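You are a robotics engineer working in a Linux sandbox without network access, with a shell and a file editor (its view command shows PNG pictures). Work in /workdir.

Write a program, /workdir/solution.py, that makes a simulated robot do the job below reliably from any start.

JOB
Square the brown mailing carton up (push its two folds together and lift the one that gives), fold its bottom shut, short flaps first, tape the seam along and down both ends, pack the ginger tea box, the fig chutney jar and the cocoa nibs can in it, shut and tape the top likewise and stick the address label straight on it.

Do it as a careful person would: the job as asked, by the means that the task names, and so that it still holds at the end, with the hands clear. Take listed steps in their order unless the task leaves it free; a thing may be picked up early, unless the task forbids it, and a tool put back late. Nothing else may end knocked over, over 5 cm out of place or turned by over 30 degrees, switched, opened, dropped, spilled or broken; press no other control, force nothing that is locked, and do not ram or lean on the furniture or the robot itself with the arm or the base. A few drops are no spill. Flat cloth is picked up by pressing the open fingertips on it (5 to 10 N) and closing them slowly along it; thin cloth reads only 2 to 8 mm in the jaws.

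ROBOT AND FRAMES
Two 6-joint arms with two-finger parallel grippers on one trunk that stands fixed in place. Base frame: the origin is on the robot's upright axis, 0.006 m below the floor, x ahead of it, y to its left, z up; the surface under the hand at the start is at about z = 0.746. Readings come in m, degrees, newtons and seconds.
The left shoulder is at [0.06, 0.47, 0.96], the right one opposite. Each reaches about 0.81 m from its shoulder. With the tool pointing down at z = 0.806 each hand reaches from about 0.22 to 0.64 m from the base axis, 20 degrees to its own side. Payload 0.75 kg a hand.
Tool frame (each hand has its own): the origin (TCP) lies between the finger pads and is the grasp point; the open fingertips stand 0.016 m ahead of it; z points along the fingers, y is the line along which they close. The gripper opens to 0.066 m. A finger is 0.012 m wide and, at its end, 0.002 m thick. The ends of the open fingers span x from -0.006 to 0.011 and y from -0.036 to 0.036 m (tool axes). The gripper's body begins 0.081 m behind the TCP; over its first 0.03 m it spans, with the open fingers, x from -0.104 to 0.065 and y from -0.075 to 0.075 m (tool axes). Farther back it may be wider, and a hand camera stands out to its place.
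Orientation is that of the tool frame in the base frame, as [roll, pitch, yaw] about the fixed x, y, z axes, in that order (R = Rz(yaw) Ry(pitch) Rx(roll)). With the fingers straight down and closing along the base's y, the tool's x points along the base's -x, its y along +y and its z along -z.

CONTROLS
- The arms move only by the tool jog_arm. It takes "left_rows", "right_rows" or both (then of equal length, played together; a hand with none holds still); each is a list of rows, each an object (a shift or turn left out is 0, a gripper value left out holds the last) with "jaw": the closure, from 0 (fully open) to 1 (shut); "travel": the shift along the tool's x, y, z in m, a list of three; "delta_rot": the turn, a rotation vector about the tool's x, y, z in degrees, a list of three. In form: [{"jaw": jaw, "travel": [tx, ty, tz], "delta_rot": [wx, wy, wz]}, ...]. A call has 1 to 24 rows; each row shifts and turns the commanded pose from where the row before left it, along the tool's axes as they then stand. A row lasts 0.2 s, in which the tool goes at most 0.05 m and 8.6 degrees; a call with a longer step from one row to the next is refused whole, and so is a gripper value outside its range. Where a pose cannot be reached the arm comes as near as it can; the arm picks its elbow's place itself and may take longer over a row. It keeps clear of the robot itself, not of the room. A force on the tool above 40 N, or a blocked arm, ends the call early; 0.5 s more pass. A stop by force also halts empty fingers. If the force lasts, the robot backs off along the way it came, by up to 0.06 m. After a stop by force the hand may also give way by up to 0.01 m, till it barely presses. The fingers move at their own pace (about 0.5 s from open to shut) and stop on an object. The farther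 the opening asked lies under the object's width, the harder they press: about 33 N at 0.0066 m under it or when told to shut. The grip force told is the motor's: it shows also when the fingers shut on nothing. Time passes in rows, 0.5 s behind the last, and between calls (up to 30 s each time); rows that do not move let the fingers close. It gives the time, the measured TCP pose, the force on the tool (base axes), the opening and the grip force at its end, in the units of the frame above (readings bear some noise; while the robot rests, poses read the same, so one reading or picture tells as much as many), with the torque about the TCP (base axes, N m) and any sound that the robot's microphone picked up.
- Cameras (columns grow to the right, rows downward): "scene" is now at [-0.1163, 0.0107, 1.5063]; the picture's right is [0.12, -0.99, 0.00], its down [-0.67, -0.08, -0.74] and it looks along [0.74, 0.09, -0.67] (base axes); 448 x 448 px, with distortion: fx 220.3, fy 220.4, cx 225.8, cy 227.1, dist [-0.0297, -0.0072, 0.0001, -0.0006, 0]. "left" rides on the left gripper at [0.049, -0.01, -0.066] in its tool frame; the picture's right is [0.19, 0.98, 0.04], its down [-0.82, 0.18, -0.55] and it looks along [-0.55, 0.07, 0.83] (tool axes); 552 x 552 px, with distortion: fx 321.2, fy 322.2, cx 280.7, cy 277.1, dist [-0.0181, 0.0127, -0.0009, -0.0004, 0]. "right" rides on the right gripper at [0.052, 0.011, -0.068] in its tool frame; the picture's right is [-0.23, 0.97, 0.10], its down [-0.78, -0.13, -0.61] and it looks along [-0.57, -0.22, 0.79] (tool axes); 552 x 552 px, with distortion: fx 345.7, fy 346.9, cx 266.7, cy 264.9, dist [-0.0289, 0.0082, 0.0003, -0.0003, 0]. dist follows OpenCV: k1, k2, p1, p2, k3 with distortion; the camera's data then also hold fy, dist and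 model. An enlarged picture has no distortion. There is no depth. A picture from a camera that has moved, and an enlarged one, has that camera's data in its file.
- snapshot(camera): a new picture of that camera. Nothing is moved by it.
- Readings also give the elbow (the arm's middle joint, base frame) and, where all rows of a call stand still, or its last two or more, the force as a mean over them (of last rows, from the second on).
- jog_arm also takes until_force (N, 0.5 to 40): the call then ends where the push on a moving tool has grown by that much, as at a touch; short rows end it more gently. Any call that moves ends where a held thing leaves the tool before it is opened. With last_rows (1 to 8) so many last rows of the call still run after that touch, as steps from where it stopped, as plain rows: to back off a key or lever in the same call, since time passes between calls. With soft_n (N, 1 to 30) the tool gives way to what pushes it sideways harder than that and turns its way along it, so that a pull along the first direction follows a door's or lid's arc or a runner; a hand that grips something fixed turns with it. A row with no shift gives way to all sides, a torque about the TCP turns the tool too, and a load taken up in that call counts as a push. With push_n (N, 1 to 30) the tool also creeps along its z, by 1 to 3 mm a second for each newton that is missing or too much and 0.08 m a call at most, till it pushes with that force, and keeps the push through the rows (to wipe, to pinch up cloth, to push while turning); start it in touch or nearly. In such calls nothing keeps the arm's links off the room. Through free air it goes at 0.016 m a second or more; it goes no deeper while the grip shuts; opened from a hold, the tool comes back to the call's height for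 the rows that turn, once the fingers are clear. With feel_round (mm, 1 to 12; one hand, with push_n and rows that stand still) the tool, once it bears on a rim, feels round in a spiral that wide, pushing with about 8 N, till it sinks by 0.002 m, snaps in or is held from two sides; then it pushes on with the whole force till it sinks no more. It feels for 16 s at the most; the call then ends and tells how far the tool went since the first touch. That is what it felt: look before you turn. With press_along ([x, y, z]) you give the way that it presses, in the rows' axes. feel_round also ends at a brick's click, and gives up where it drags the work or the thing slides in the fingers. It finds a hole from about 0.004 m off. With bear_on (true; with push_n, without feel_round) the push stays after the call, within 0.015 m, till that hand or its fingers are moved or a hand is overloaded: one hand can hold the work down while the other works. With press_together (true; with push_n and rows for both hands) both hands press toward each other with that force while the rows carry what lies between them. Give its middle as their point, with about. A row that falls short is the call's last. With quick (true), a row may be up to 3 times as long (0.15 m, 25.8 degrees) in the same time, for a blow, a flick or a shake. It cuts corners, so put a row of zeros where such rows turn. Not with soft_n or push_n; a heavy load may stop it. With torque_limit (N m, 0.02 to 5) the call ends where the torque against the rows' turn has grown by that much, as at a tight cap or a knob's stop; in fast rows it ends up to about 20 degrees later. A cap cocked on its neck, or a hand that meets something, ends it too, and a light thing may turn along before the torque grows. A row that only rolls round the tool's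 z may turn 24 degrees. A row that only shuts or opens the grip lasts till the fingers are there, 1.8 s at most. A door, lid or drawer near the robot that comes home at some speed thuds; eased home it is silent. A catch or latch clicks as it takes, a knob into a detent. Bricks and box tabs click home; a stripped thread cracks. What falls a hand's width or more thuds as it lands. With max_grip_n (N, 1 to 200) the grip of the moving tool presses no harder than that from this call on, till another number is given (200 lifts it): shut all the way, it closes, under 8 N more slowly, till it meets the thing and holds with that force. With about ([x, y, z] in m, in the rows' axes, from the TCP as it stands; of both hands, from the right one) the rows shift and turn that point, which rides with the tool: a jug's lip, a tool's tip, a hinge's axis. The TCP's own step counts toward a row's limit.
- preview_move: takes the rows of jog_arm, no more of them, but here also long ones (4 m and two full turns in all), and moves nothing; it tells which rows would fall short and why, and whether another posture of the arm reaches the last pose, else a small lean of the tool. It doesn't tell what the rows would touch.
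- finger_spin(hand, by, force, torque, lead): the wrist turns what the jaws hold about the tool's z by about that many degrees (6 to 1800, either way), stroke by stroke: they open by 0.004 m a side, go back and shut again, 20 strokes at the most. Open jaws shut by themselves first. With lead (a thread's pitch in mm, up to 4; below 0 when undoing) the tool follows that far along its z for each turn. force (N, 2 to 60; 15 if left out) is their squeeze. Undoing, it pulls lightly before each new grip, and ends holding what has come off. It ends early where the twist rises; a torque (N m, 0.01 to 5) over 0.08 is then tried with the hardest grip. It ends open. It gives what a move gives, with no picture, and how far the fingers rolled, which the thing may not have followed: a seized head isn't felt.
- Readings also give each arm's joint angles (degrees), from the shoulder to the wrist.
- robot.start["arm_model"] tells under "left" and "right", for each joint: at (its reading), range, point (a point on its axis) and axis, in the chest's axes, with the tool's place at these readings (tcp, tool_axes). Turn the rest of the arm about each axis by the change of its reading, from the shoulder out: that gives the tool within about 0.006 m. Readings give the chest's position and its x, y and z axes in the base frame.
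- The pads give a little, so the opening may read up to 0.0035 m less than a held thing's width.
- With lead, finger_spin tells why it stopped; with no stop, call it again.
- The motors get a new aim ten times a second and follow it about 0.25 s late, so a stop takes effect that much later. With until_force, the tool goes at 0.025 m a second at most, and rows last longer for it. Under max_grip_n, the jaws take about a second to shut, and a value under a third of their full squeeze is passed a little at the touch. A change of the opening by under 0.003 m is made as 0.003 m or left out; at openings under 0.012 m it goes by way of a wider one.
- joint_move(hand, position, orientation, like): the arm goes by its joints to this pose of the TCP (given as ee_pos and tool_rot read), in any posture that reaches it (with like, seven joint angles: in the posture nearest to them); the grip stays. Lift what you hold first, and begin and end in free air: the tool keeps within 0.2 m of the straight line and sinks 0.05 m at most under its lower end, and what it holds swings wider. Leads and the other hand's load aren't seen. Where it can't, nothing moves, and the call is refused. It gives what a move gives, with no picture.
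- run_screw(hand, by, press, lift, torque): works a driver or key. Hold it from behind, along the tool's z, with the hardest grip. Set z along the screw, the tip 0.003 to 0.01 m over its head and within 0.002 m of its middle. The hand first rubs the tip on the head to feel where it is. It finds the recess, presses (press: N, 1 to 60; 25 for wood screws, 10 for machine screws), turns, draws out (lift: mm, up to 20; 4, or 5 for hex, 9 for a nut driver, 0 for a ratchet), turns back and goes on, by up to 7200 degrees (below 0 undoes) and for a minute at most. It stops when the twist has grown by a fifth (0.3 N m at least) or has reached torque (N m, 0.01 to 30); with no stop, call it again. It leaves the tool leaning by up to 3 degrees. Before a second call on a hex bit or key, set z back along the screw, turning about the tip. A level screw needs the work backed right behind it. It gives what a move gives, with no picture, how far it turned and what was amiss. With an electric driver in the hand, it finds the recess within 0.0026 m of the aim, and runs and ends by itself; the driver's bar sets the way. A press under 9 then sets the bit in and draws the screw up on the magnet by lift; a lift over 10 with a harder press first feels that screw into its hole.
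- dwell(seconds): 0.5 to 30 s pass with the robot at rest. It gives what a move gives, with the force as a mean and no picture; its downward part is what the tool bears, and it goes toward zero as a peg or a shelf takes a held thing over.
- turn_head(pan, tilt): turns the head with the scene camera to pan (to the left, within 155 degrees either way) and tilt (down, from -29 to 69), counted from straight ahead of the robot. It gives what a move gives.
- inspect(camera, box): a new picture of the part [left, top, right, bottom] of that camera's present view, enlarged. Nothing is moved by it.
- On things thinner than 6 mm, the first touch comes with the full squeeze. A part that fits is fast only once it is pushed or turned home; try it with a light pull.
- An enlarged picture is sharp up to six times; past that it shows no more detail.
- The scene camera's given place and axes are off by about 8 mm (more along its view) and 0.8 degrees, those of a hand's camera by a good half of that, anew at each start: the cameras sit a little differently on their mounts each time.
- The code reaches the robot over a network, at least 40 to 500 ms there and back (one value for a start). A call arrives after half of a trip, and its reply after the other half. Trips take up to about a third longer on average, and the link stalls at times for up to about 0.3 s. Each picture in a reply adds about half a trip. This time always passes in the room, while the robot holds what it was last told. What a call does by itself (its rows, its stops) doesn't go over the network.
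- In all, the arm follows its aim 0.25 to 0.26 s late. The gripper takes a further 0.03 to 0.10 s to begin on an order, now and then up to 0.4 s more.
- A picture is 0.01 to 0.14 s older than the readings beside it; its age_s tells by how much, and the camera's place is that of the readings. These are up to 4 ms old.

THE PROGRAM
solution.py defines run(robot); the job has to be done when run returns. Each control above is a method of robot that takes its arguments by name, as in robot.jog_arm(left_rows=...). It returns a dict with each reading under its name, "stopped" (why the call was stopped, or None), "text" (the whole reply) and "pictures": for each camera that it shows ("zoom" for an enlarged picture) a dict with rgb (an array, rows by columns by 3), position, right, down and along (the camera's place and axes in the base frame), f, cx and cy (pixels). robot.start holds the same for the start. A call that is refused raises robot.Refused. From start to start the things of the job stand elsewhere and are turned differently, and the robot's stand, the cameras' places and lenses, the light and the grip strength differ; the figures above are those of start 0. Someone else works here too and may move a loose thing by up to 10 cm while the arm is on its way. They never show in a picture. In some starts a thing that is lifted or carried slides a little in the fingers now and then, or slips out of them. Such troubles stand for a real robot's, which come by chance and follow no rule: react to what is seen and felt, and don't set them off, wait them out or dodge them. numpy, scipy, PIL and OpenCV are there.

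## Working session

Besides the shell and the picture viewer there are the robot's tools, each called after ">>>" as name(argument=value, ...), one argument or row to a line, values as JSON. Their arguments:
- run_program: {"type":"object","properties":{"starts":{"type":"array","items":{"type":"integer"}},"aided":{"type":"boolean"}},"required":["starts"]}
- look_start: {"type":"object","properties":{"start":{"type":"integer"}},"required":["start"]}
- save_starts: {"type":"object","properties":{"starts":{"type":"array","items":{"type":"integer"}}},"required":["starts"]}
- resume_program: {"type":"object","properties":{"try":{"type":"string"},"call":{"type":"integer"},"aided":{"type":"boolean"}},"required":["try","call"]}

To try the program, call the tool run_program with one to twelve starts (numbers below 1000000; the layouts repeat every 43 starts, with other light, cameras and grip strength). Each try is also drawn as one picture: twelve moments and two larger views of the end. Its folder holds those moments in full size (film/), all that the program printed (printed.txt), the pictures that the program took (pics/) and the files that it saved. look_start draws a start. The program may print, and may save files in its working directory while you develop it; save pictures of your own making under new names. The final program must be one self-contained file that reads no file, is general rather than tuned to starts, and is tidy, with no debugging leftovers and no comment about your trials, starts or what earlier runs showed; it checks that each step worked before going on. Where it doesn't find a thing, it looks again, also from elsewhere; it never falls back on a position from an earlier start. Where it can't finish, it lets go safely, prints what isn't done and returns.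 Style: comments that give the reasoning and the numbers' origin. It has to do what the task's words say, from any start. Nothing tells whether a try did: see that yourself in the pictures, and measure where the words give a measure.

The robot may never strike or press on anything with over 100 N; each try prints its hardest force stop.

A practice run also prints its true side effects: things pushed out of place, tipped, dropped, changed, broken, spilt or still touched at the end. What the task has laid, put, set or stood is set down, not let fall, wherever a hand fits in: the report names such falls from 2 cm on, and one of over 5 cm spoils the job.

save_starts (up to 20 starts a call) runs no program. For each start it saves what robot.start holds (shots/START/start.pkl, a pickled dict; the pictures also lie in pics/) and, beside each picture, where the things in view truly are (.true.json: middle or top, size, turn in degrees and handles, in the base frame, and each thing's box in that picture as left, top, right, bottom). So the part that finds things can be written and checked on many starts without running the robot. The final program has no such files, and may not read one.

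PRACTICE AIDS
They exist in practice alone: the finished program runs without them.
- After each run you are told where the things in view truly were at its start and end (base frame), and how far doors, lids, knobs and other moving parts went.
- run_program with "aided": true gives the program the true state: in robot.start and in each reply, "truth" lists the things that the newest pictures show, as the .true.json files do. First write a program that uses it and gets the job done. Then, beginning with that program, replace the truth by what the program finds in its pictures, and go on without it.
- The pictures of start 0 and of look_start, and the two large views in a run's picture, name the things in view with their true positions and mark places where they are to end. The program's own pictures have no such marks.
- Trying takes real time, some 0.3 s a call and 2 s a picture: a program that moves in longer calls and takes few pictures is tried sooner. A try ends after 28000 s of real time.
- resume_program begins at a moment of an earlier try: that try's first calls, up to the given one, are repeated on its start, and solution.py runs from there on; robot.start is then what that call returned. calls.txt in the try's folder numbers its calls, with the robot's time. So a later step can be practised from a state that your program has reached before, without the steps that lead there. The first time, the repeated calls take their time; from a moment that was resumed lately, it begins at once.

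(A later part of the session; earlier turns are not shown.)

```bash
cd /workdir && cat src/7_ways.py src/8_plan.py
```

```text
# ------------------------------------------------------------ the hands' poses for each step
# In the carton's frame unless said otherwise. A pair of poses or ways is [left, right].

OUTSIDE = END + CARD
SQUEEZE = 12    # the push on the flat carton's folds


def touching(point, R, part=TIP, push=ZERO):
    """The hand's pose with `part` of it at `point`."""
    return Pose(point - R @ part, R, np.asarray(push, float))


def above(pose, height):
    return pose.shifted(Z * height)


def raising(angle, force=0, gap=0, tilt=33):
    """Both hands at the carton's two folds, with its short walls raised to `angle`.

    The left fold has the long wall under it: there steep fingers are a stop, borne down on the
    table so that they cannot ride over it, and later lean back from the wall that comes up. The
    right fold, with the short wall under it, is the one that gives; it is pushed along that wall,
    whose end lies 5 to 9 mm high. With the heel on the table, `tilt` sets the toe to that height.
    """
    along, force = vec(cos(angle), 0, sin(angle)), force * ramp(angle, (20, 40, 65, 102, 120), (1, .75, .4, .35, 0))
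    left, right = ramp(angle, (45, 85), (25, 53)), ramp(angle, (40, 70), (tilt, 20))
    # Past 125 degrees the right hand only sinks, and the carton slides under it.
    crease = vec(END + WIDTH * max(0, cos(125) - cos(angle)), 0, .012 * sin(tilt) - WIDTH * sin(FLAT))
    fold = crease + (WIDTH + ramp(angle, (15, 45), (0, .0025)) + gap) * along
    return [touching((-END - gap, 0, .012 * sin(left)), tool(0, left), TOE, force * max(.3, cos(angle)) * (X - Z) - 2 * Z),
            touching(fold, tool(180, right), TOE, -force * along - Z * (2 + force / 3) * (angle <= FLAT))]


def opening():
    """The main poses of each hand in squaring up; the left one's last two take it away."""
    left, right = zip(raising(FLAT, gap=.01), *map(raising, (10, 45, 70, 102.5)))
    return [[above(left[0], .08), *left, left[-1].shifted((-.03, 0, .02)), left[-1].shifted((-.07, 0, .155))],
            [above(right[0], .08), *right, raising(134)[1]]]


def rolling(start, end, angle):
    """Each hand's ways to carry the carton between them, as in a lathe, and roll it by `angle`
    about the x axis of the frames `start` and `end`. The shut right fingertips are only a pivot;
    the open left ones turn it. Fingertips slide on the walls when over 15 degrees off square."""
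    def way(side, R, turning):
        def hand(axis, share, gap=0, load=0):
            return axis @ touching(side * (OUTSIDE + gap) * X, turn('x', turning * (share - .5)) @ R, TOE,
                                   (0 if gap else -side * CLASP, 0, load))

        return [hand(above(start, .09), 0, .03), hand(start, 0, .02), hand(start, 0),
                *[hand(axis, share, load=weight) for axis, share in zip(high[0].toward(high[1], shares), shares)],
                hand(end, 1), hand(end, 1, .02), hand(above(end, .09), 1, .03)]

    # The flaps' corners swing 0.147 m out from the carton's middle. Unless it is rolled, it slides.
    lift, weight = (.055, 1.5) if angle else (0, 0)
    high = [Pose((*axis.p[:2], max(start.p[2], end.p[2]) + lift), axis.R) for axis in (start, end)]
    shares = np.linspace(0, 1, 7)
    # Till it is taped, the left fingertips keep it square; for that they must not lie along its creases.
    middles = (0, 25, 45, -10) if angle < 0 else (0, -25, 25, -45, 45)
    return [[way(-1, turn('x', middle) @ tool(0, 80), angle) for middle in middles],
            [way(1, turn('x', middle) @ tool(180, 78), 0) for middle in (0, -30, 30)]]


# The push between the hands, and where the axis of each roll passes through the carton before and
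# after it: from lying onto its top flaps, from there onto its side again, and on onto its bottom.
CLASP = 8
HIGH_AXIS, FAR_AXIS = Pose((0, 0, SIDE + .028)), Pose((0, .026, TUBE))
STAND_UP, LAY_DOWN = (HIGH_AXIS, FAR_AXIS, -90), (FAR_AXIS, HIGH_AXIS, 90)
SET_UPRIGHT = Pose((0, .018, SIDE + .002)), Pose((0, 0, WALL / 2 + .021)), 90
ON_ITS_SIDE = Pose((0, -.025, 0))

# While folding, the left hand leans in from the left with its jaws one above the other, and the
# right one comes from above with its jaws along x; the bulky sides point away from the robot.
FOLDERS = [tool(yaw, tilt, -90) for yaw, tilt in ((0, 48), (0, 57), (-15, 55), (0, 40))]
WEDGE, BACKING_JAWS = tool(90, 0), .048


def on_flap(crease, inward, angle, radii, off):
    """A point `off` outside a flap that is folded by `angle`, and the flap's outward normal."""
    normal = Z * sin(angle) - inward * cos(angle)
    return crease + (Z * cos(angle) + inward * sin(angle)) * ramp(angle, (0, 45, 90), radii) + normal * off, normal


def short_flap(rim, side, R, angle, gap=0):
    """One fingertip of the open left (-1) or right (1) hand on the short flap of its side."""
    y, radii = (.02, (.05, .046, .04)) if side < 0 else (.038, (.06, .062, .066))
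    point, normal = on_flap((side * END, y, rim), -side * X, angle, radii, CARD + gap)
    return touching(point, R, TIP - Y * WIDE / 2, -normal * (0 if gap else 1.8))


def wedging(rim, depth, push=ZERO):
    """The open right hand with one fingertip at the edge of each folded short flap."""
    return touching((0, .038, rim - depth), WEDGE, push=push)


def long_flap(rim, side, R, angle, gap=0):
    """The shut left fingertips on the near (-1) or the far (1) long flap. They rub it towards its
    crease, which bears the carton down on the table instead of pushing it away."""
    point, normal = on_flap((-.055, side * SIDE, rim + CARD), -side * Y, angle,
                            (.068, .053, .048), CARD + gap + ramp(angle, (0, 25), (.006, 0)))
    corner = min(normal @ R @ vec(x, y, 0) for x in (-.006, .006) for y in (-.002, .002))
    return touching(point - normal * corner, R, push=-normal * (0 if gap else 4))


def backing(rim, angle, gap=0):
    """One right fingertip on the near flap. The other ends up 0.02 m lower, before the near wall,
    and backs that wall once the jaws have closed to BACKING_JAWS."""
    point, normal = on_flap((-.025, -SIDE, rim + CARD), Y, angle, [.052] * 3, CARD + .002 + gap)
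    return touching(point, turn('x', 20) @ tool(0, -12), TOE + Y * WIDE / 2, -normal * (0 if gap else 4))


def sweeping(flap, *which, start=-3, count=19):
    """From above, down behind a flap that stands at the angle `start`, and over with it."""
    behind = flap(*which, start, .014)
    return [above(behind, .04), behind, *[flap(*which, angle) for angle in np.linspace(start, 90, count)]]


def closing(flap, *which):
    """The same for a long flap that has been folded, and has sprung back by about half."""
    return sweeping(flap, *which, start=35, count=7)


def folding(rim):
    """In their main poses, the ways of the left hand and of the right one for the short flaps and
    the near one, and then of each for the far flap."""
    sweep = functools.partial(sweeping, count=3)
    return [[sweep(short_flap, rim, -1, R) + sweep(long_flap, rim, -1, R) for R in FOLDERS],
            [sweep(short_flap, rim, 1, WEDGE)],
            [sweep(long_flap, rim, 1, R) for R in FOLDERS], [closing(backing, rim)]]


def holding(point, R, part, start, force):
    """The way for a part of the left hand to come down on a point of the carton's top."""
    return [touching(point + off, R, part, -Z * push) for off, push in ((start, 0), (.012 * Z, 0), (ZERO, force))]


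def straddling(rim):
    """An open fingertip on each long flap, leaning away from the tape gun."""
    return [holding(vec(-.06, 0, rim + 2 * CARD), tool(*hand), HEEL, Z * .09, 12)
            for hand in ((0, 60), (-15, 60), (0, 48), (-25, 55), (15, 60))]


def cornering(rim):
    """On the far edge, beside the tape gun's path, and with a finger's back, as its tip would pierce
    the card. The nearer it is to the middle, the less the carton swivels about it."""
    return [holding(vec(x, SIDE, rim + 2 * CARD), tool(-26, tilt, -70), KNUCKLE, (-.015, 0, .04), 13)
            for tilt in (76, 72) for x in (-.055, -.065, -.075, -.085)]


def gun_grasp(lean):
    """The hand on the gun's handle, in the gun's frame, leaning back from the roll of tape."""
    return Pose(HANDLE, tool(0, lean))


# The hand leans back as far as the robot's body lets it. When lifted, the gun sags in the fingers
# till its handle meets the hand, at a lean of 36 degrees.
LEANS = 30, 15, 0, -10, -20
SAG = 36
SAGGED = gun_grasp(SAG).shifted((-.006, 0, -.004))
GUN_BALLS = np.array([(x, HANDLE[1], -.004, .022) for x in (-.14, -.11, -.08)] + [
    (*ROLL + .025 * heading(angle), .034) for angle in range(0, 360, 60)] + [(.11, -.03, 0, .03), (*ROLLER, .028)])


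def gun_ways(grasp=SAGGED):
    """In its frame, ways down to where the gun lies. It turns about its nose there, by as much as it sags."""
    def hand(lean, share):
        lifted = max(lean, 0)
        gun = nose @ Pose(R=turn('y', share * (SAG - lifted))) @ nose.inverse()
        return Pose(gun @ HANDLE, gun_grasp(lean + share * (lifted - lean)).R) @ SAGGED.inverse() @ grasp

    nose = Pose((ROLLER[0], 0, -GUN_HALF))
    return [[above(hand(lean, 1), .06), *[hand(lean, share) for share in np.linspace(1, 0, 4)]] for lean in LEANS]


def laying(place, grasp):
    """Ways to lay the gun down, short by what the hand sinks under its push: fingertips that open on the table jam."""
    return above(place, .005) @ gun_ways(grasp)


def carried(balls, grasp):
    return np.column_stack([grasp.inverse() @ balls[:, :3], balls[:, 3]])


def taping(rim, grasp, flattest=40):
    """The gun's runs, by name. Each entry gives the roller's x and height over the top, the
    handle's slope (90 is upright, less leans ahead and stretches the arm) and the push along x and z."""
    wall, top = OUTSIDE + ROLLER_RADIUS - .001, ROLLER_RADIUS - .003
    seam = [(x, top, ramp(x, (-.1, .03, .1), (58, 76, 80)), -1.8, -3.5) for x in np.linspace(.072, -.108, 6)]
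    # The roller may trail by 20 mm, as arm and fingers give. So it goes well past each edge before
    # it turns, or it would be jammed against the face that it is leaving.
    runs = {'near': [(wall + .04, .03, 74, 0, 0), (wall + .025, -.058, 82, 0, 0)],
            # At a slope under 78 the gun's frame would bear on the top edge instead.
            'right end': [(wall, -.058, 82, -2.6, 0), (wall, -.034, 82, -2.6, 0)],
            'right edge': [(wall, -.002, 82, -2.6, 2), (wall, top + .009, 80, -1.8, 1.5),
                           (END - .005, top, 80, -1.8, -2), seam[0]],
            'right seam': seam[1:2], 'left seam': seam[2:],
            'left edge': [(x, top, 56, -1.8, -3.5) for x in (-.114, -.12, -.127, -.135)],
            # The blade, 26 mm above the roller, meets the card from a slope of 44 on.
            'left end': [(-wall, -depth, flattest, 2.5, 0) for depth in (.011, .03, .049)],
            'cut': [(-wall, -.05, 64, 3, 0)],
            'away': [(-wall - .04, -.05, 60, 0, 0), (-wall - .04, .05, 70, 0, 0), (.1, .05, 76, 0, 0)]}

    def hand(x, z, slope, along, up):
        # The push along the seam twists the gun in the jaws, which takes the roller off the seam.
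        y = ramp(along, (-2.6, 0, 2.5), (-.009, 0, .012))
        return touching((x, y, rim + 2 * CARD + z), turn('y', slope) @ turn('x', 90) @ grasp.R,
                        grasp.inverse() @ ROLLER, (along, 0, up))

    return {name: [hand(*entry) for entry in run] for name, run in runs.items()}


# How far the fingertips reach over the label's edge, and how wide they open for that.
LABEL_GRIP, LABEL_JAWS = .014, .03
LABEL_BALLS = np.array([(0, 0, .055, .04), (0, 0, .09, .04)])
# As on the leaflet: lengthwise on the top, towards one long side.
LABEL_PLACE = Pose((0, -.02, UPRIGHT + 2 * CARD))
# How the hand may hold it: the jaws one above the other, and the fingers along it or at an angle.
PINCHES = [turn('x', angle) @ turn('z', spin) for angle in (0, 15, -15, 30, 40) for spin in (-90, 90)]


def peeling(pinch):
    """In the feeder's frame: ways to the label's free edge, and away with it."""
    return [[touching((0, LABEL_EDGE + y, FEEDER_TOP + z), tool(90, tilt) @ pinch) for y, z in (
        (-.025, .05), (-.012, .004), (LABEL_GRIP, 0), (-.01, .015), (-.03, .04), (-.04, .1))] for tilt in (70, 60)]


def labelling(pinch):
    """The label droops so that its free end hangs 0.055 m under the fingertips and 0.083 m ahead.
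    That end is put down first; then the hand sinks in an arc about it."""
    return LABEL_PLACE @ [touching((LABEL_LENGTH / 2 - back, 0, z), tool(0, tilt) @ pinch) for back, z, tilt in (
        (.083, .11, 70), (.083, .055, 70), (.094, .03, 67), (.099, .007, 64), (.135, .025, 64), (.17, .08, 64))]


def dabbing(x, height=0):
    """Both right fingertips on the label, side by side across it."""
    return LABEL_PLACE @ touching((x, 0, height), tool(180, 15), TOE, ZERO if height else -6 * Z)


# Where each article stands in the carton, the hand's tilt, and how far off the middle and how deep
# under the top it grips. The hand is as wide as the carton, so it enters slantwise; this keeps it
# 5 mm or more from the flaps and the goods. The lowest article is where the right flap dips in.
# The jar is held by its lid, as fingertips slip off its sloping shoulder.
PACKING = {'ginger tea box': SimpleNamespace(x=.031, y=.021, yaw=77, tilt=26, along=.012, depth=.012),
           'cocoa nibs can': SimpleNamespace(x=-.044, y=.023, yaw=127, tilt=19, along=0, depth=.012),
           'fig chutney jar': SimpleNamespace(x=-.029, y=-.041, yaw=-102, tilt=22, along=0, depth=.002)}


def goods_grasps(thing, tilt, along=0):
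    """In the article's frame: the jaws across its width. Close by something tall the hand may
    also have to lean sideways; the jaws then tip the box into line."""
    grasps = [Pose(Z * (thing.seen.height - PACKING[thing.name].depth) + heading(yaw) * along, tool(yaw, tilt))
              for yaw in range(0, 360, 180 if thing.turned else 30)]
    return grasps + [touching(grasp @ TIP, turn('x', lean) @ grasp.R)
                     for lean in (10, -10) for grasp in grasps if thing.turned]


def as_held(thing, grasp):
    """The grasp once the article is lifted, with its frame turned so that the hand points along x."""
    if thing.turned:
        grasp = touching(grasp @ TIP, turn('x', -atan2(grasp.R[1, 2], -grasp.R[2, 2])) @ grasp.R)
    return Pose(R=turn('z', atan2(grasp.R[0, 1], grasp.R[1, 1]))) @ grasp


def packing_grasps(thing):
    return goods_grasps(thing, PACKING[thing.name].tilt, PACKING[thing.name].along)


def descents(grasps):
    """Ways down to the grasps. At first the hand nods about its wrist, for its camera to see the whole article."""
    nod = Pose(-HAND * Z, turn('y', 8)) @ Pose(HAND * Z)
    return [[above(grasp @ Pose(-.05 * Z) @ nod, .06), above(grasp, .06), grasp] for grasp in grasps]


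def packing(name, grasp):
    """Past the flaps' edges in the middle of the opening, and then aside and down to its place."""
    place = PACKING[name]
    return [standing((place.x * share, place.y * share, z), place.yaw) @ grasp
            for share, z in ((.3, .205), (.3, .16), (1, .115), (1, 2 * CARD))]
# -------------------------------------------------------------------- choosing where to work

def points_in(blocks):
    return np.vstack([pose @ lattice(*[np.linspace(-h, h, 2 + int(h / .017)) for h in half])
                      for pose, half in blocks])


def gap_to(blocks, balls):
    return (distance_to(blocks, balls[:, :3]) - balls[:, 3]).min(initial=1)


def swept_by(arm, path, *bulk):
    middles, radii = arm.balls(path, *bulk)
    return np.vstack([np.column_stack([posture, radii]) for posture in middles])


def in_way(thing, balls):
    return gap_to(thing.blocks(), balls) < .008


def apart(a, b):
    """How far two places are from each other; a turn counts like the way of the carton's end."""
    return norm(a.p - b.p) + END * np.radians(abs(wrapped(a.yaw - b.yaw)))


def best_spot(scene, spots, cost, foot, shapes, needs, enough):
    """The spot for the carton with the most room and reach to spare, less its cost.

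    Given in the spot's frame, the points `foot` have to be on the table and the blocks `shapes`
    have to be free; each of `needs` is an arm, the ways of which it has to manage one, its jaws'
    width and its load. Loose things in the way only count against a spot, as they can be moved.
    Gives the pose, its margin, and the balls that carton and arms take up near the table.
    """
    loose = {scene.gun: .014, **{good: .0015 for good in scene.goods}}
    fixed, body = scene.blocks(scene.carton, *loose), points_in(shapes)
    best = SimpleNamespace(score=-1, margin=-1)
    for spot in sorted(spots, key=cost):
        least, points = max(best.score + cost(spot), -.002), spot @ body
        if least >= enough:
            break
        margin = min(enough, scene.on_table(spot @ foot) + .01, distance_to(fixed, points).min() + .01,
                     distance_to(BODY, points[body[:, 2] > .02]).min(initial=1))
        balls = [np.column_stack([points, np.zeros(len(points))])]
        for arm, ways, width, load in needs:
            if margin > least:
                choice = arm.choose(spot @ ways, BODY + fixed, enough=enough, width=width, load=load)
                margin = min(margin, choice.margin)
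                balls.append(swept_by(arm, choice.path, width, load))
        if margin > least:
            balls = np.vstack(balls)
            balls = balls[balls[:, 2] - balls[:, 3] < scene.table + .11]
            score = margin - cost(spot) - sum(bother for thing, bother in loose.items() if in_way(thing, balls))
            if score > best.score:
                best = SimpleNamespace(pose=spot, score=score, margin=margin, balls=balls)
    if best.margin < -.002:
        raise Trouble('there is no spot with room enough to work on the carton')
    return best


def rolling_needs(arms, start, roll, end, part=slice(None)):
    return [(arm, [way[part] for way in ways], width, NOTHING)
            for arm, ways, width in zip(arms, rolling(start @ roll[0], end @ roll[1], roll[2]), (WIDE, 0))]


def working_spot(scene):
    """Where the standing carton is folded, taped, turned over, packed and labelled. The tape gun
    leaves the least choice: it needs the seam some 0.17 m to the left of the right shoulder."""
    left, right = arms = scene.rig.arms
    grasp, needs = SAGGED, []
    for rim in (BOTTOM_UP, UPRIGHT):
        needs += [(right, [sum(taping(rim, grasp).values(), [])], .022, carried(GUN_BALLS, grasp)),
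                  (left, cornering(rim), 0, NOTHING), (left, straddling(rim), WIDE, NOTHING)]
        needs += [(arm, ways, WIDE, NOTHING) for arm, ways in zip(arms * 2, folding(rim))]
    needs += rolling_needs(arms, Pose(), STAND_UP, Pose(), slice(-5, None))
    needs += rolling_needs(arms, Pose(), LAY_DOWN, ON_ITS_SIDE) + rolling_needs(arms, ON_ITS_SIDE, SET_UPRIGHT, Pose())
    needs += [(right, [packing(good.name, packing_grasps(good)[0])], WIDE, NOTHING) for good in scene.goods]
    needs += [(left, [labelling(PINCHES[0])], 0, NOTHING)]
    spots = [standing((x, y, scene.table), yaw) for x, y, yaw in
             lattice(np.arange(.32, .47, .015), np.arange(-.32, -.1, .015), range(-96, -60, 4))]
    # The gun may be laid aside for a time, but in the end it needs its own place again.
    right_end = lattice((END,), (-SIDE, 0, SIDE), (.03,))
    spots = [spot for spot in spots if distance_to(scene.gun.blocks(), spot @ right_end).min() > .03]
    peels = [swept_by(left, left.choose([scene.feeder.pose @ way], BODY).path, 0, NOTHING)
             for pinch in PINCHES for way in peeling(pinch)]

    @functools.cache
    def crowding(spot):
        """By how much the carton would be in the way of the hand that takes the label."""
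        carton = [block(spot, (-END, -SIDE, 0), (END, SIDE, UPRIGHT + 2 * CARD))]
        return max(0, .006 - max(gap_to(carton, balls) for balls in peels))

    return best_spot(scene, spots, crowding, lattice((-END, END), (-SIDE, SIDE), (0,)),
                     [block(Pose(), (-END, -SIDE - .02, 0), (END, TUBE - .015, .18))], needs, AMPLE)


def dragging(x, angles=((90, 0), (180, 0), (0, 0), (0, 20))):
    """Ways to press on the flat carton, which is 0.008 m thick at its left fold and 0.012 m
    from its first crease on."""
    hands = [touching((x, 0, ramp(x, (-.08, .04), (.008, .012))), tool(*hand), HEEL, -6 * Z) for hand in angles]
    return [[above(pose, .09), pose] for pose in hands]


def opening_spot(scene, bother):
    """Where the flat carton can be squared up, and then be taken between the hands: where it is,
    unless it can slide straight to a spot that is better by more than `bother`."""
    here, flat, arms = scene.carton.pose, flat_room(None), scene.rig.arms
    fixed, body = scene.feeder.blocks() + scene.leaflet.blocks(), points_in(flat)

    def swept(spot):
        return np.vstack([pose @ body for pose in here.toward(spot, (0, .33, .66, 1))])

    def cost(spot):
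        return 0 if spot is here else bother + .03 * apart(spot, here)

    least = min(.006, distance_to(fixed, here @ body).min() - .001)
    spots = [standing(here.p + (x, y, 0), yaw)
             for x, y, yaw in lattice(np.arange(-.12, .1, .015), np.arange(-.09, .22, .015), range(-104, -75, 7))]
    spots = [here] + [spot for spot in spots if distance_to(fixed, swept(spot)).min() > least]
    needs = [(arm, [way], WIDE, NOTHING) for arm, way in zip(arms, opening())]
    needs += rolling_needs(arms, Pose(X * .015), STAND_UP, Pose(), slice(4))
    best = best_spot(scene, spots, cost, lattice((-END, END + .05), (-WALL / 2, WALL / 2), (0,)),
                     flat + [block(Pose(), (-END - .06, -TUBE, .05), (END + WIDTH, TUBE, WIDTH))], needs, .013)
    best.balls = np.vstack([best.balls, np.pad(swept(best.pose), ((0, 0), (0, 1)))])
    return best


def places_for(scene, good, keep_clear, work):
    """Free places for an article, outside the balls `keep_clear` and a finger's room from the other
    goods. Those come first from which the right hand can pack it into a carton at `work`."""
    right, others = scene.rig.right, scene.blocks(good)
    goods = [part for other in scene.goods if other is not good for part in other.blocks()]
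    carton = [block(work, (-END, -SIDE, 0), (END, SIDE, UPRIGHT + FLAP))]
    radius = norm(good.blocks()[0][1][:2]) if good.turned else good.seen.width / 2
    ranked = []
    for point in lattice(np.arange(.24, .66, .02), np.arange(-.6, .4, .02), (scene.table,)):
        column = point + np.outer((0, .03, .06), Z)
        place = standing(point, atan2(*(point - right.shoulder.p)[1::-1]))
        if (scene.on_table([point]) > .03 and distance_to(BODY + others, column).min() > radius + .02
                and distance_to(goods, column).min() > radius + .04 and gap_to(good.blocks(place), keep_clear) > .02):
            far = norm(point - right.shoulder.p)
            margin = -1 if far > .72 else right.choose(place @ descents(packing_grasps(good)), width=WIDE, load=NOTHING,
                                                       blocks=BODY + carton + scene.blocks(good, scene.carton)).margin
            ranked.append((.001 * far - np.clip(margin, .003, .015), place))
    ranked.sort(key=lambda entry: entry[0])
    return [place @ standing(ZERO, yaw) for _, place in ranked for yaw in range(0, 360, 180 if good.turned else 60)]


def place_for_gun(scene, keep_clear):
    """The nearest free place for the tape gun, outside the balls `keep_clear`."""
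    gun, others = scene.gun, BODY + scene.blocks(scene.gun)
    body, foot = points_in(gun_room(None)), np.array([ROLL, ROLLER, HANDLE])
    places = [standing(gun.pose.p + (x, y, 0), gun.pose.yaw + yaw)
              for x, y, yaw in lattice(np.arange(-.2, .21, .025), np.arange(-.25, .11, .025), range(-180, 180, 20))]
    for place in sorted(places, key=lambda place: apart(place, gun.pose)):
        if (scene.on_table(place @ foot) > .005 and distance_to(others, place @ body).min() > .02
                and gap_to(gun.blocks(place), keep_clear) > .018
                and scene.rig.right.choose(place @ gun_ways(), others, width=WIDE).margin > .008):
            return place
    raise Trouble('there is no free place for the tape gun')
```

```bash
cd /workdir && ls runs | tail -14 && cat tools/lab.py && cat dev/go.py
```

```text
105_start146
105_start148
106_start137
107_start137
108_start130
108_start131
108_start132
108_start133
108_start134
108_start136
108_start138
108_start139
108_start144
108_start146
import sys,time,pickle; sys.path.insert(0,'/workdir/tools'); import dry
globals().update({k:v for k,v in dry.load().items() if k[:2]!='__' and k!='print'})
ALL='16 2 43 44 89 90 91 92 93 51 9 96 97 55'.split()
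def cal(st):
    z,p,R,off=pickle.load(open(f'/tmp/cal{st}.pkl','rb')); return z,Pose(p,R)
def zoom(D,fix,P,r):
    w=View(D['scene'],fix); u,v=w.project(P); h=w.focal*r/((P-w.camera.p)@w.camera.R[:,2]); return View(dry.synth(D,[u-h,v-h,u+h,v+h]),fix)
def sheet(ims,cols,size=None,out='/tmp/m.png'):
    ims=[cv2.resize(i,(size,size),interpolation=cv2.INTER_AREA) if size else i for i in ims]; ims+=[0*ims[0]]*(-len(ims)%cols)
    cv2.imwrite(out,np.vstack([np.hstack(ims[i:i+cols]) for i in range(0,len(ims),cols)])[...,::-1])
def plane(view,F,half,n=448,tick=.02):
    a=np.linspace(-half,half,n); G=np.stack([*np.meshgrid(a,-a),np.zeros((n,n))],-1)
    im=cv2.remap(view.rgb,view.project(F@G).astype(np.float32),None,1)
    for x in np.arange(-20,21)*tick:
        for y in np.arange(-20,21)*tick: cv2.circle(im,(round((x+half)/2/half*(n-1)),round((half-y)/2/half*(n-1))),3 if x==y==0 else 1,(0,255,0),-1)
    return im
def why(a,way,blocks=None,other=None,**bulk):
    out=[]
    for bend in(1,-1):
        q,m=a.solve(way,bend); span=norm(a.links(q)[1]-a.shoulder.p,axis=1); mo=q-a.offset; tl=np.minimum(mo-JOINT_LOW,JOINT_HIGH-mo); i,j=np.unravel_index(tl.argmin(),tl.shape); c=a.clearance(q,BODY if blocks is None else blocks,other,**bulk)
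        out.append((min(m,c.min()),f'bend{bend:+d} span {span.max():.3f}@{span.argmax()} joint{j+1} left {tl.min():.0f}@{i} q5 {np.abs(q[:,4]).min():.0f}@{np.abs(q[:,4]).argmin()} leap {np.abs(np.diff(q,axis=0)).max(initial=0):.0f} clear {c.min():.3f}@{c.argmin()}'))
    return max(out)[1]
import glob,json,re
def view_at(R,n,seat=None):
    calls=[int(l.split()[0]) for l in open(R+'/calls.txt') if l.split()[-1]=='inspect']; f=sorted(glob.glob(R+'/pics/*_zoom.png'),key=lambda f:int(f.split('/')[-1].split('_')[0]))
    assert len(calls)==len(f),(len(calls),len(f)); f=f[calls.index(n)]; d=json.load(open(f[:-3]+'json')); d['rgb']=cv2.imread(f)[...,::-1].copy(); v=View(d)
    if seat: v.camera=v.camera@seat
    return v
def job_of(R,k=1): return loads(open(glob.glob(R+'/ck%02d_*'%k)[0],'rb').read(),None)[0]

FITS = []; OUT = []; _print = print; _run = run
def print(*a, **k):
    f = io.StringIO(); _print(*a, **k, file=f); open('log.txt', 'a').write(f.getvalue())
    if VERBOSE or str(a[0]).startswith(('Try', 'Stop', 'The', 'Trace', 'TROUBLE')): _print(*a, **k)
def fp(p): return '(%.3f %.3f %.0f)' % (*p.p[:2], p.yaw)
def carton_truth(robot):
    T = robot.T; c = T['carton']; o = 'true tilt %s yaw %s ' % (c['tilt'], c['yaw'])
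    if 'back wall' in T: o += 'mid %s ' % np.round((vec(*c['centre']) + T['back wall']['centre']) / 2, 3)
    return o + ' '.join('%s=%.0f' % (''.join(w[0] for w in k.split()), t['now']) for k, t in sorted(T.items()) if 'now' in t and t['n'] >= robot.n - 1)
def instrument(robot):
    look, fit, enter = Scene.look, Outline.fit, Job.enter
    def f(s, views):
        r = fit(s, views)
        if s.half[0] < .2 and not _G.get('DRY'):
            for i, v in enumerate(views):
                cv2.imwrite('fit%03d_%s.jpg' % (robot.n, s.model.__name__), drawn(s, v)[..., ::-1]); v.__dict__.pop('edges', 0); v.__dict__.pop('tints', 0)
            if r.quality < .76: FITS.append((robot.n, s.model, s.frame, {k: (m - h, m + h) for k, m, h in zip(s.names, s.middle, s.half)}, views, dict(robot.T)))
        return r
    def l(s, thing, frame, *a, **k):
        r = look(s, thing, frame, *a, **k)
        o = '  %d look %s%s q%.2f %s moved %s %s' % (robot.n, thing.model.__name__, '(hand)' * bool(k.get('arm')), r.quality, fp(r.pose), mm(r.pose.p - frame.p)[:2], ' '.join('%s=%.3g' % (n, getattr(r, n)) for n in thing.sizes if np.ptp(thing.sizes[n])))
        try:
            if thing.name == 'carton': o += '\n        ' + carton_truth(robot)
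            elif thing.name == 'label': t = robot.T['address label']; o += ' true %s %s %s' % (t['centre'], t['yaw'], t['foot_top_z'])
            else: p, y, z = truth_of(robot.T, thing.name); o += ' err %s %.0f %s' % (mm(r.pose.p - p)[:2], wrapped(r.pose.yaw - y, 180) * bool(thing.turned), z or '')
        except KeyError: pass
        print(o); return r
    def e(s, arm, ways, width=None, touched=(), enough=AMPLE):
        c = arm.choose(ways, BODY + s.scene.blocks(*touched), enough=enough, width=width)
        if c.margin < .012 or VERBOSE: print('  %d enter %s %.3f #%d %s %s' % (robot.n, arm.side, c.margin, ways.index(c.way), np.round(c.path[0]), [f.name for f in traceback.extract_stack()][-3:-1]))
        return enter(s, arm, ways, width, touched, enough)
    Scene.look, Outline.fit, Job.enter = l, f, e
    gauge, roll_tape, spot = Job.gauge_gun, Job.roll_tape, best_spot
    def g(s):
        gauge(s); d = SAGGED @ s.grasp.inverse(); print('  %d gauge: roller moved %s lean %.0f | grip %s true %s' % (robot.n, mm(d @ ROLLER - ROLLER), atan2(s.grasp.R[0, 2], -s.grasp.R[2, 2]), robot.last.get('right_finger_force'), gun_truth(s)))
    def rt(s, run, inward, *a, **k):
        try: d = None; r = roll_tape(s, run, inward, *a, **k); d = s.notches if r else None; return r
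        finally:
            o = ''
            if inward[0] or d is None: s.scene.zoom(s.right.pose.p + .17 * lattice(*[(-1, 1)] * 3) - .1 * Z); o = gun_truth(s)
            print('  %d rolled %s harder %s' % (robot.n, mm(s.scene.carton.pose.inverse() @ (s.right.pose @ s.right.point)), d), o, 'w%.1f' % (1000 * s.right.width))
    def b(scene, *a):
        t = time.process_time(); r = spot(scene, *a); print('  spot %s %.3f %s %.0fs' % (fp(r.pose), r.margin, [g.name[:3] for g in scene.goods + [scene.gun] if in_way(g, r.balls)], time.process_time() - t)); return r
    Job.gauge_gun, Job.roll_tape, _G['best_spot'] = g, rt, b
    grip, felt = Job.grip, Arm.felt
    def fe(s, d): r = 9 if _G.get('DRY') else felt(s, d); print('  %d felt %.1f' % (robot.n, r)); return r
    Arm.felt = fe
    def gr(s, arm, thing, *a):
        print('  %d grip %s off %s' % (robot.n, arm.side, mm(arm.pose.p - arm.aim.p)), end=' ')
        try: grip(s, arm, thing, *a)
        finally: print('width %.1f' % (1000 * arm.width))
    Job.grip = gr
    down = Scene.taped_down
    def td(s): r = down(s); print('  %d taped down %.3f' % (robot.n, r)); return 1 if _G.get('DRY') else r
    Scene.taped_down = td
    if _G.get('DRY'): dry_patch(robot)
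def dry_patch(robot):
    Scene.sight = lambda s, thing, arm=None: SimpleNamespace(**{**vars(thing.seen), 'quality': 1})
    Outline.fit = lambda s, v: SimpleNamespace(pose=s.frame, quality=float(s.frame.p[1] < -.08), **{k: v for k, v in s.values(0 * s.half).items() if k not in ('x', 'y', 'yaw')})
    Job.grip = lambda s, arm, thing, w, f: s.rig.jaws(arm, w, f)
    strip = Job.lay_strip; Job.lay_strip = lambda s: strip(s) or True
    see, count = Job.see_flaps, itertools.count()
    def sf(s): r = see(s); r.near = r.far = 50 * bool(next(count) % 3); return r
    Job.see_flaps = sf
    jaws = Rig.jaws; Rig.jaws = lambda s, arm, w, *a: jaws(s, arm, max(w, arm.width) if len(arm.load) else w, *a); _G['TRIES'] = 1
def run(robot):
    global traceback; import traceback, zlib
    robot = Spy(robot); first = 0
    if 'STATE' in _G: job, robot.n, robot.T, first = loads(zlib.decompress(base64.b64decode(STATE)), robot)
    else: job = Job(robot)
    if _G.get('DRY'):
        if not first:
            job.scene = loads(open('/tmp/scene%s.pkl' % robot._r.st, 'rb').read(), robot); job.rig = job.scene.rig; job.left, job.right = job.rig.arms; first = 1; job.scene.widen_table()
        for a in job.rig.arms: robot._r.q[a.side] = a.motors; robot._r.cmd[a.side] = a.as_told(a.motors); robot._r.w[a.side] = a.width
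    instrument(robot)
    if 'before' in _G: before(job, robot)
    def traced(step):
        try: step()
        except Trouble as e: print('TROUBLE n=%d %s: %s' % (robot.n, ' '.join(f.name for f in traceback.extract_tb(e.__traceback__)[1:] if len(f.name) > 2), e)); raise
    k = name = None
    try:
        for k, (name, step) in list(enumerate(job.stages()))[first:LAST + 1]:
            print('== %d %s n=%d t=%.0f' % (k, name, robot.n, robot.t)); job.persist(lambda: traced(step), TRIES)
            open('ck%02d_%d.pkl' % (k + 1, robot.n), 'wb').write(dumps((job, robot.n, robot.T, k + 1)))
        if 'extra' in _G: extra(job, robot)
        print('The end')
    except Trouble as e: print('Stopped in', k, name)
    except Exception: print(traceback.format_exc())
    open('fits.pkl', 'wb').write(dumps(FITS)); pickle.dump(LOG, open('log.pkl', 'wb'))
LAST = 99; TRIES = 5; VERBOSE = 'STATE' in _G
```

```bash
cd /workdir && cat runs/108_start132/log.txt | head -40; ls runs/108_start132 | head -40; grep -n "def leaflet" -A22 src/4_things.py
```

```text
== 0 find the things n=0 t=0
  10 look flat_carton q0.88 (0.400 -0.128 -84) moved [0 1] 
        true tilt 0 yaw -84.0 mid [ 0.419 -0.202  0.75 ] 
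  11 look flat_carton q0.87 (0.399 -0.128 -83) moved [0 2] 
        true tilt 0 yaw -84.0 mid [ 0.419 -0.202  0.75 ] 
  12 look flat_carton q0.45 (0.507 -0.489 -85) moved [2 1] 
        true tilt 0 yaw -84.0 mid [ 0.419 -0.202  0.75 ] 
  58 look leaflet q0.33 (0.587 -0.569 -2) moved [ 7 -2]  err [ -43 -407] -6 
  59 look leaflet q0.34 (0.294 -0.144 -1) moved [ 0 -2]  err [-336   18] -5 
  60 look leaflet q0.21 (0.363 0.204 -5) moved [2 0]  err [-266  366] -9 
  62 look leaflet(hand) q0.40 (0.562 -0.578 2) moved [-18 -10]  err [ -67 -415] -2 
  65 look leaflet(hand) q0.45 (0.283 -0.162 5) moved [-11 -20]  err [-346    0] 1 
  68 look leaflet(hand) q0.41 (0.364 0.222 -5) moved [ 3 19]  err [-265  385] -9 
  73 look leaflet q0.30 (0.311 -0.384 6) moved [ 1 -1]  err [-319 -222] 2 
  74 look leaflet q0.34 (0.571 -0.565 -0) moved [-12   3]  err [ -58 -402] -4 
  75 look leaflet q0.24 (0.362 0.205 -5) moved [-1  0]  err [-268  367] -9 
  77 look leaflet(hand) q0.32 (0.313 -0.393 7) moved [  4 -10]  err [-316 -231] 3 
  80 look leaflet(hand) q0.36 (0.568 -0.565 4) moved [-15   3]  err [ -61 -403] -0 
  83 look leaflet(hand) q0.41 (0.364 0.222 -5) moved [ 2 17]  err [-265  385] -9 
TROUBLE n=84 survey locate: the leaflet is nowhere to be seen
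Trying again, as the leaflet is nowhere to be seen.
  98 look flat_carton q0.91 (0.404 -0.127 -84) moved [0 0] 
        true tilt 0 yaw -84.0 mid [ 0.419 -0.202  0.75 ] 
  99 look flat_carton q0.91 (0.404 -0.127 -84) moved [-1  0] 
        true tilt 0 yaw -84.0 mid [ 0.419 -0.202  0.75 ] 
  100 look flat_carton q0.47 (0.511 -0.490 -88) moved [ 6 -1] 
        true tilt 0 yaw -84.0 mid [ 0.419 -0.202  0.75 ] 
  146 look leaflet q0.30 (0.581 -0.568 -1) moved [ 7 -4]  err [ -48 -405] -5 
  147 look leaflet q0.34 (0.285 -0.142 -0) moved [2 1]  err [-345   21] -4 
  148 look leaflet q0.22 (0.351 0.196 -3) moved [ 0 -4]  err [-278  359] -7 
  150 look leaflet(hand) q0.28 (0.580 -0.558 6) moved [6 6]  err [ -49 -396] 2 
  153 look leaflet(hand) q0.47 (0.272 -0.158 4) moved [-10 -16]  err [-357    4] 0 
  156 look leaflet(hand) q0.32 (0.363 0.186 -8) moved [ 12 -14]  err [-266  348] -12 
  161 look leaflet q0.34 (0.285 -0.145 0) moved [ 2 -2]  err [-344   17] -4 
  162 look leaflet q0.30 (0.564 -0.563 -1) moved [-10   1]  err [ -65 -401] -5 
  163 look leaflet q0.22 (0.352 0.199 -3) moved [ 0 -1]  err [-277  361] -7 
  165 look leaflet(hand) q0.49 (0.272 -0.160 4) moved [-11 -17]  err [-357    2] 0 
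  168 look leaflet(hand) q0.27 (0.580 -0.553 5) moved [ 6 11]  err [ -49 -391] 1 
  171 look leaflet(hand) q0.33 (0.367 0.202 -11) moved [15  3]  err [-263  365] -15 
TROUBLE n=172 survey locate: the leaflet is nowhere to be seen
calls.txt
film
film.png
fit010_flat_carton.jpg
fit011_flat_carton.jpg
fit012_flat_carton.jpg
fit058_leaflet.jpg
fit059_leaflet.jpg
fit060_leaflet.jpg
fit062_leaflet.jpg
fit065_leaflet.jpg
fit068_leaflet.jpg
fit073_leaflet.jpg
fit074_leaflet.jpg
fit075_leaflet.jpg
fit077_leaflet.jpg
fit080_leaflet.jpg
fit083_leaflet.jpg
fit098_flat_carton.jpg
fit099_flat_carton.jpg
fit100_flat_carton.jpg
fit146_leaflet.jpg
fit147_leaflet.jpg
fit148_leaflet.jpg
fit150_leaflet.jpg
fit153_leaflet.jpg
fit156_leaflet.jpg
fit161_leaflet.jpg
fit162_leaflet.jpg
fit163_leaflet.jpg
fit165_leaflet.jpg
fit168_leaflet.jpg
fit171_leaflet.jpg
fit186_flat_carton.jpg
fit187_flat_carton.jpg
fit188_flat_carton.jpg
fit234_leaflet.jpg
fit235_leaflet.jpg
fit236_leaflet.jpg
fit238_leaflet.jpg
117:def leaflet():
118-    return [face((0, .212, 0), (0, -.212, 0), (.151, -.212, .263), (.151, .212, .263), colour='pale')]
119-
120-
121-def table_sides():
122-    return [line((-.25, y, 0), (.3, y, 0)) for y in (-TABLE_HALF, TABLE_HALF)]
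123-
124-
125-def tea_box(length, width, height):
126-    return cuboid(-length / 2, length / 2, -width / 2, width / 2, 0, height, 'orange')
127-
128-
129-def round_body(radius, height):
130-    """The sides and the rounded foot of an upright cylinder, seen from its -x side."""
131-    return line((0, radius, height), *circle(0, 0, .0045, radius, range(90, 271, 20)), (0, -radius, height))
132-
133-
134-def jar(width, height):
135-    return [face(*circle(0, 0, height, .42 * width), colour='yellow'), round_body(width / 2, .65 * height)]
136-
137-
138-def can(width, height):
139-    return [face(*circle(0, 0, height, width / 2), colour='pale'), round_body(width / 2, height)]
--
188:def leaflet_room(_):
189-    return [block(Pose(R=turn('y', 30)), (0, -.212, 0), (.15, .212, .305))]
190-
191-
192-def goods_room(seen):
193-    length = getattr(seen, 'length', seen.width)
194-    return [block(Pose(), (-length / 2, -seen.width / 2, 0), (length / 2, seen.width / 2, seen.height))]
```

```bash
cd /workdir && cat src/3_pictures.py
```

```text
# ---------------------------------------------------------------------------------- pictures

# Light and colour cast vary so much that the table can have the hue of the tea box or of the
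# jar's lid. So things are found by their outlines, and a colour only has to be plausible:
# these are generous ranges of green / red, blue / green and brightness.
COLOURS = {'red': ((0, .55, 60), (.6, 1.5, 255)), 'orange': ((0, .2, 60), (.6, 1.5, 255)),
           'yellow': ((.72, 0, 100), (1.15, .7, 255)),
           'pale': ((.78, .78, 100), (1.25, 1.3, 255)), 'dark': ((.65, .65, 0), (2, 2, 130))}
DIRECTIONS = 12


class View:
    """An undistorted picture and its camera, whose axes are right, down and along the view."""

    def __init__(self, picture):
        axes = np.column_stack([picture[name] for name in ('right', 'down', 'along')])
        self.camera = Pose(picture['position'], Rotation.from_matrix(axes).as_matrix())
        self.rgb, self.focal = picture['rgb'], picture['f']
        self.centre = vec(picture['cx'], picture['cy'])
        self.hidden = np.pad(np.zeros(np.subtract(self.rgb.shape[:2], 2), np.uint8), 1, constant_values=1)

    def project(self, points):
        local = (points - self.camera.p) @ self.camera.R
        return self.centre + self.focal * local[..., :2] / np.maximum(local[..., 2:], .01)

    def scale(self, points):
        """Pixels per metre."""
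        return self.focal / np.maximum((points - self.camera.p) @ self.camera.R[:, 2], .01)

    def index(self, pixels):
        rows, columns = self.hidden.shape
        return (np.clip(pixels[..., 1] + .5, 0, rows - 1).astype(int),
                np.clip(pixels[..., 0] + .5, 0, columns - 1).astype(int))

    def hide(self, blocks=(), middles=(), radii=()):
        """Marks what blocks and balls cover: there, a missing edge says nothing."""
        for pose, half in blocks:
            corners = self.project(pose @ (lattice(*[(-1, 1)] * 3) * half))
            cv2.fillConvexPoly(self.hidden, cv2.convexHull(np.int32(corners)), 1)
        for middle, radius in zip(middles, radii):
            size = int(radius * self.scale(middle))
            if size < .6 * self.focal:      # a larger one is beside or behind a hand's own camera
                cv2.circle(self.hidden, np.int32(self.project(middle)), size, 1, -1)

    def tints(self):
        red, green, blue = cv2.split(cv2.blur(np.float32(self.rgb), (5, 5)) + 1)
        return np.dstack([green / red, blue / green, np.maximum(red, blue)])

    def likeness(self, colour, pixels):
        """From 0 to 1, how well the pixels pass for one of COLOURS."""
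        at = self.index(pixels)
        beyond = (self.tints[at] - np.clip(self.tints[at], *COLOURS[colour])) / (.1, .12, 30)
        return np.where(self.hidden[at], .7, np.exp(-(beyond ** 2).sum(-1)))

    def edges(self):
        """For each direction and pixel, how far off the nearest faint and the nearest clear edge
        of that direction lie. Hue counts double, as shadows and glints have none."""
        lab = cv2.cvtColor(np.float32(self.rgb) / 255, cv2.COLOR_RGB2Lab) * np.float32([1, 2, 1.5])
        lab = cv2.GaussianBlur(lab, (0, 0), 1)
        across, down = (cv2.Sobel(lab, -1, *order) for order in ((1, 0), (0, 1)))
        a, b = (cv2.GaussianBlur(part.sum(2), (0, 0), 1.5)
                for part in (2 * across * down, across ** 2 - down ** 2))
        direction = np.degrees(np.arctan2(a, b)) / 2 + 90
        found = [cv2.Canny(np.int16(10 * across), np.int16(10 * down), limit, 1.5 * limit, L2gradient=True)
                 for limit in (70, 200)]
        return np.array([np.dstack([cv2.distanceTransform(np.uint8((edge == 0) | (abs(wrapped(direction - angle, 180)) > 17)),
                                                          cv2.DIST_L2, 3) for edge in found])
                         for angle in np.arange(DIRECTIONS) * 180 / DIRECTIONS]).clip(0, 1000)


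class Outline:
    """Fits a model to pictures.

    A model is a function of its sizes that gives lines (colour or None, corners). A closed line
    is a face, and counts only from the side from which it runs anticlockwise. The model stands
    in `frame`, moved by x, y and yaw; `ranges` gives each of these and each size to be found,
    as (least, most) or as one number for either way. Without a yaw, the thing is round and
    its model is turned towards each camera.
    """

    def __init__(self, model, frame, **ranges):
        self.model, self.frame, self.names = model, frame, list(ranges)
        low, high = np.transpose([span if np.ndim(span) else (-span, span) for span in ranges.values()])
        self.middle, self.half = (low + high) / 2, (high - low) / 2
        self.dice = np.random.default_rng(0)
        lines, self.extent = self.corners(self.dice.uniform(-1, 1, (100, len(low))), ZERO)
        ends = np.cumsum([len(line) for _, line in lines])
        self.lines = [(colour, line[0] is line[-1], end - len(line), end - 1)
                      for (colour, line), end in zip(lines, ends)]
        # Some 150 samples, spread evenly along the lines.
        lengths = norm(np.diff(self.extent, axis=1), axis=2).mean(0)
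        lengths[ends[:-1] - 1] = 0
        counts = np.ceil(130 * lengths / lengths.sum()).astype(int)
        self.sides = np.repeat(np.arange(len(counts)), counts)
        self.shares = np.concatenate([(np.arange(n) + .5) / n for n in counts if n])[:, None]

    def values(self, guesses):
        """Guesses run from -1 to 1 over each range."""
        return dict(zip(self.names, (self.middle + self.half * guesses).T))

    def corners(self, guesses, eye):
        sizes = self.values(guesses)
        away = (self.frame.p - eye) @ self.frame.R
        x, y, yaw = (np.reshape(sizes.pop(name, unset), (-1, 1))
                     for name, unset in (('x', 0), ('y', 0), ('yaw', atan2(away[1], away[0]))))
        lines = self.model(**sizes)
        local = np.empty((3, len(guesses), sum(len(line) for _, line in lines)))
        for k, corner in enumerate(corner for _, line in lines for corner in line):
            local[0, :, k], local[1, :, k], local[2, :, k] = corner
        u, v, w = local
        return lines, self.frame @ np.dstack([x + u * cos(yaw) - v * sin(yaw),
                                              y + u * sin(yaw) + v * cos(yaw), w])

    def score(self, view, guesses, slack, unseen):
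        """For each guess, the share of its outline that lies within about `slack` of an edge,
        less for wrong colours. Hidden parts count as poor, with the weight `unseen`."""
        pixels = view.project(self.corners(guesses, view.camera.p)[1])
        steps = np.diff(pixels, axis=1)
        weight, colours = np.ones(steps.shape[:2]), []
        for colour, closed, first, last in self.lines:
            points, runs = pixels[:, first:last], steps[:, first:last]
            if closed:
                area = (points[..., 1] * runs[..., 0] - points[..., 0] * runs[..., 1]).sum(1)
                weight[area < 0, first:last] = 0
            if colour:
                inside = .75 * points + .25 * points.mean(1, keepdims=True)
                colours.append(view.likeness(colour, inside[:, ::1 + (last - first) // 8]).mean(1))
        direction = np.rint(atan2(steps[..., 1], steps[..., 0]) * DIRECTIONS / 180).astype(int) % DIRECTIONS
        at = view.index(pixels[:, self.sides] + steps[:, self.sides] * self.shares)
        off = view.edges[(direction[:, self.sides], *at)] / np.float32(max(1.5, slack * view.scale(self.frame.p)))
        near, hidden = 1 / (1 + off ** 2), view.hidden[at]
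        weight = weight[:, self.sides] * np.where(hidden, unseen, 1) + 1e-9
        share = (np.where(hidden, .3, (near[..., 0] + near[..., 1]) / 2) * weight).sum(1) / weight.sum(1)
        return share - .4 * (1 - np.mean(colours or [1], 0))

    def fit(self, views):
        """Strews guesses over the ranges, then lets the best of them climb while the slack
        shrinks. Gives the pose, the sizes and the quality (0 to 1) of the winner."""
        def scores(guesses, slack, unseen=.5):
            return np.mean([self.score(view, guesses, slack, unseen) for view in views], 0)

        n = len(self.names)
        seen = np.hstack([view.project(self.corners(np.eye(n + 1, n) / 100, view.camera.p)[1])
                          / view.scale(self.frame.p) for view in views])
        moves = 100 * (seen[:-1] - seen[-1]).reshape(n, -1)

        def strides(slack):
            """Changes of a guess that move the outline by about the slack."""
            return np.linalg.cholesky(np.linalg.inv(moves @ moves.T / seen.shape[1] / slack ** 2 + np.eye(n)))

        slack = max(.006, norm(self.extent[0].std(0)) / 8)
        count = int(np.clip(np.prod(1.5 / np.diag(strides(slack))), 1000, 40000))
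        guesses = self.dice.uniform(-1, 1, (count, n))
        marks = np.concatenate([scores(guesses[k:k + 1000], slack) for k in range(0, count, 1000)])
        for slack, keep in zip(np.geomspace(slack, .0004, 30), np.geomspace(80, 4, 30).astype(int)):
            shape = (keep, 10 + 500 // keep, n)
            jumps = .6 * self.dice.standard_t(2, shape) * self.dice.integers(0, 2, shape)
            jumps[:, 0] = 0
            tries = np.clip(guesses[np.argsort(-marks)[:keep], None] + jumps @ strides(slack).T, -1, 1)
            marks = scores(tries.reshape(-1, n), slack).reshape(shape[:2])
            guesses, marks = tries[np.arange(keep), marks.argmax(1)], marks.max(1)
        self.best = guesses[[marks.argmax()]]
        sizes = self.values(self.best[0])
        x, y, yaw = (sizes.pop(name, 0) for name in ('x', 'y', 'yaw'))
        return SimpleNamespace(pose=self.frame @ standing((x, y, 0), yaw), **sizes,
                               quality=scores(self.best, .0025, unseen=.15)[0])
```

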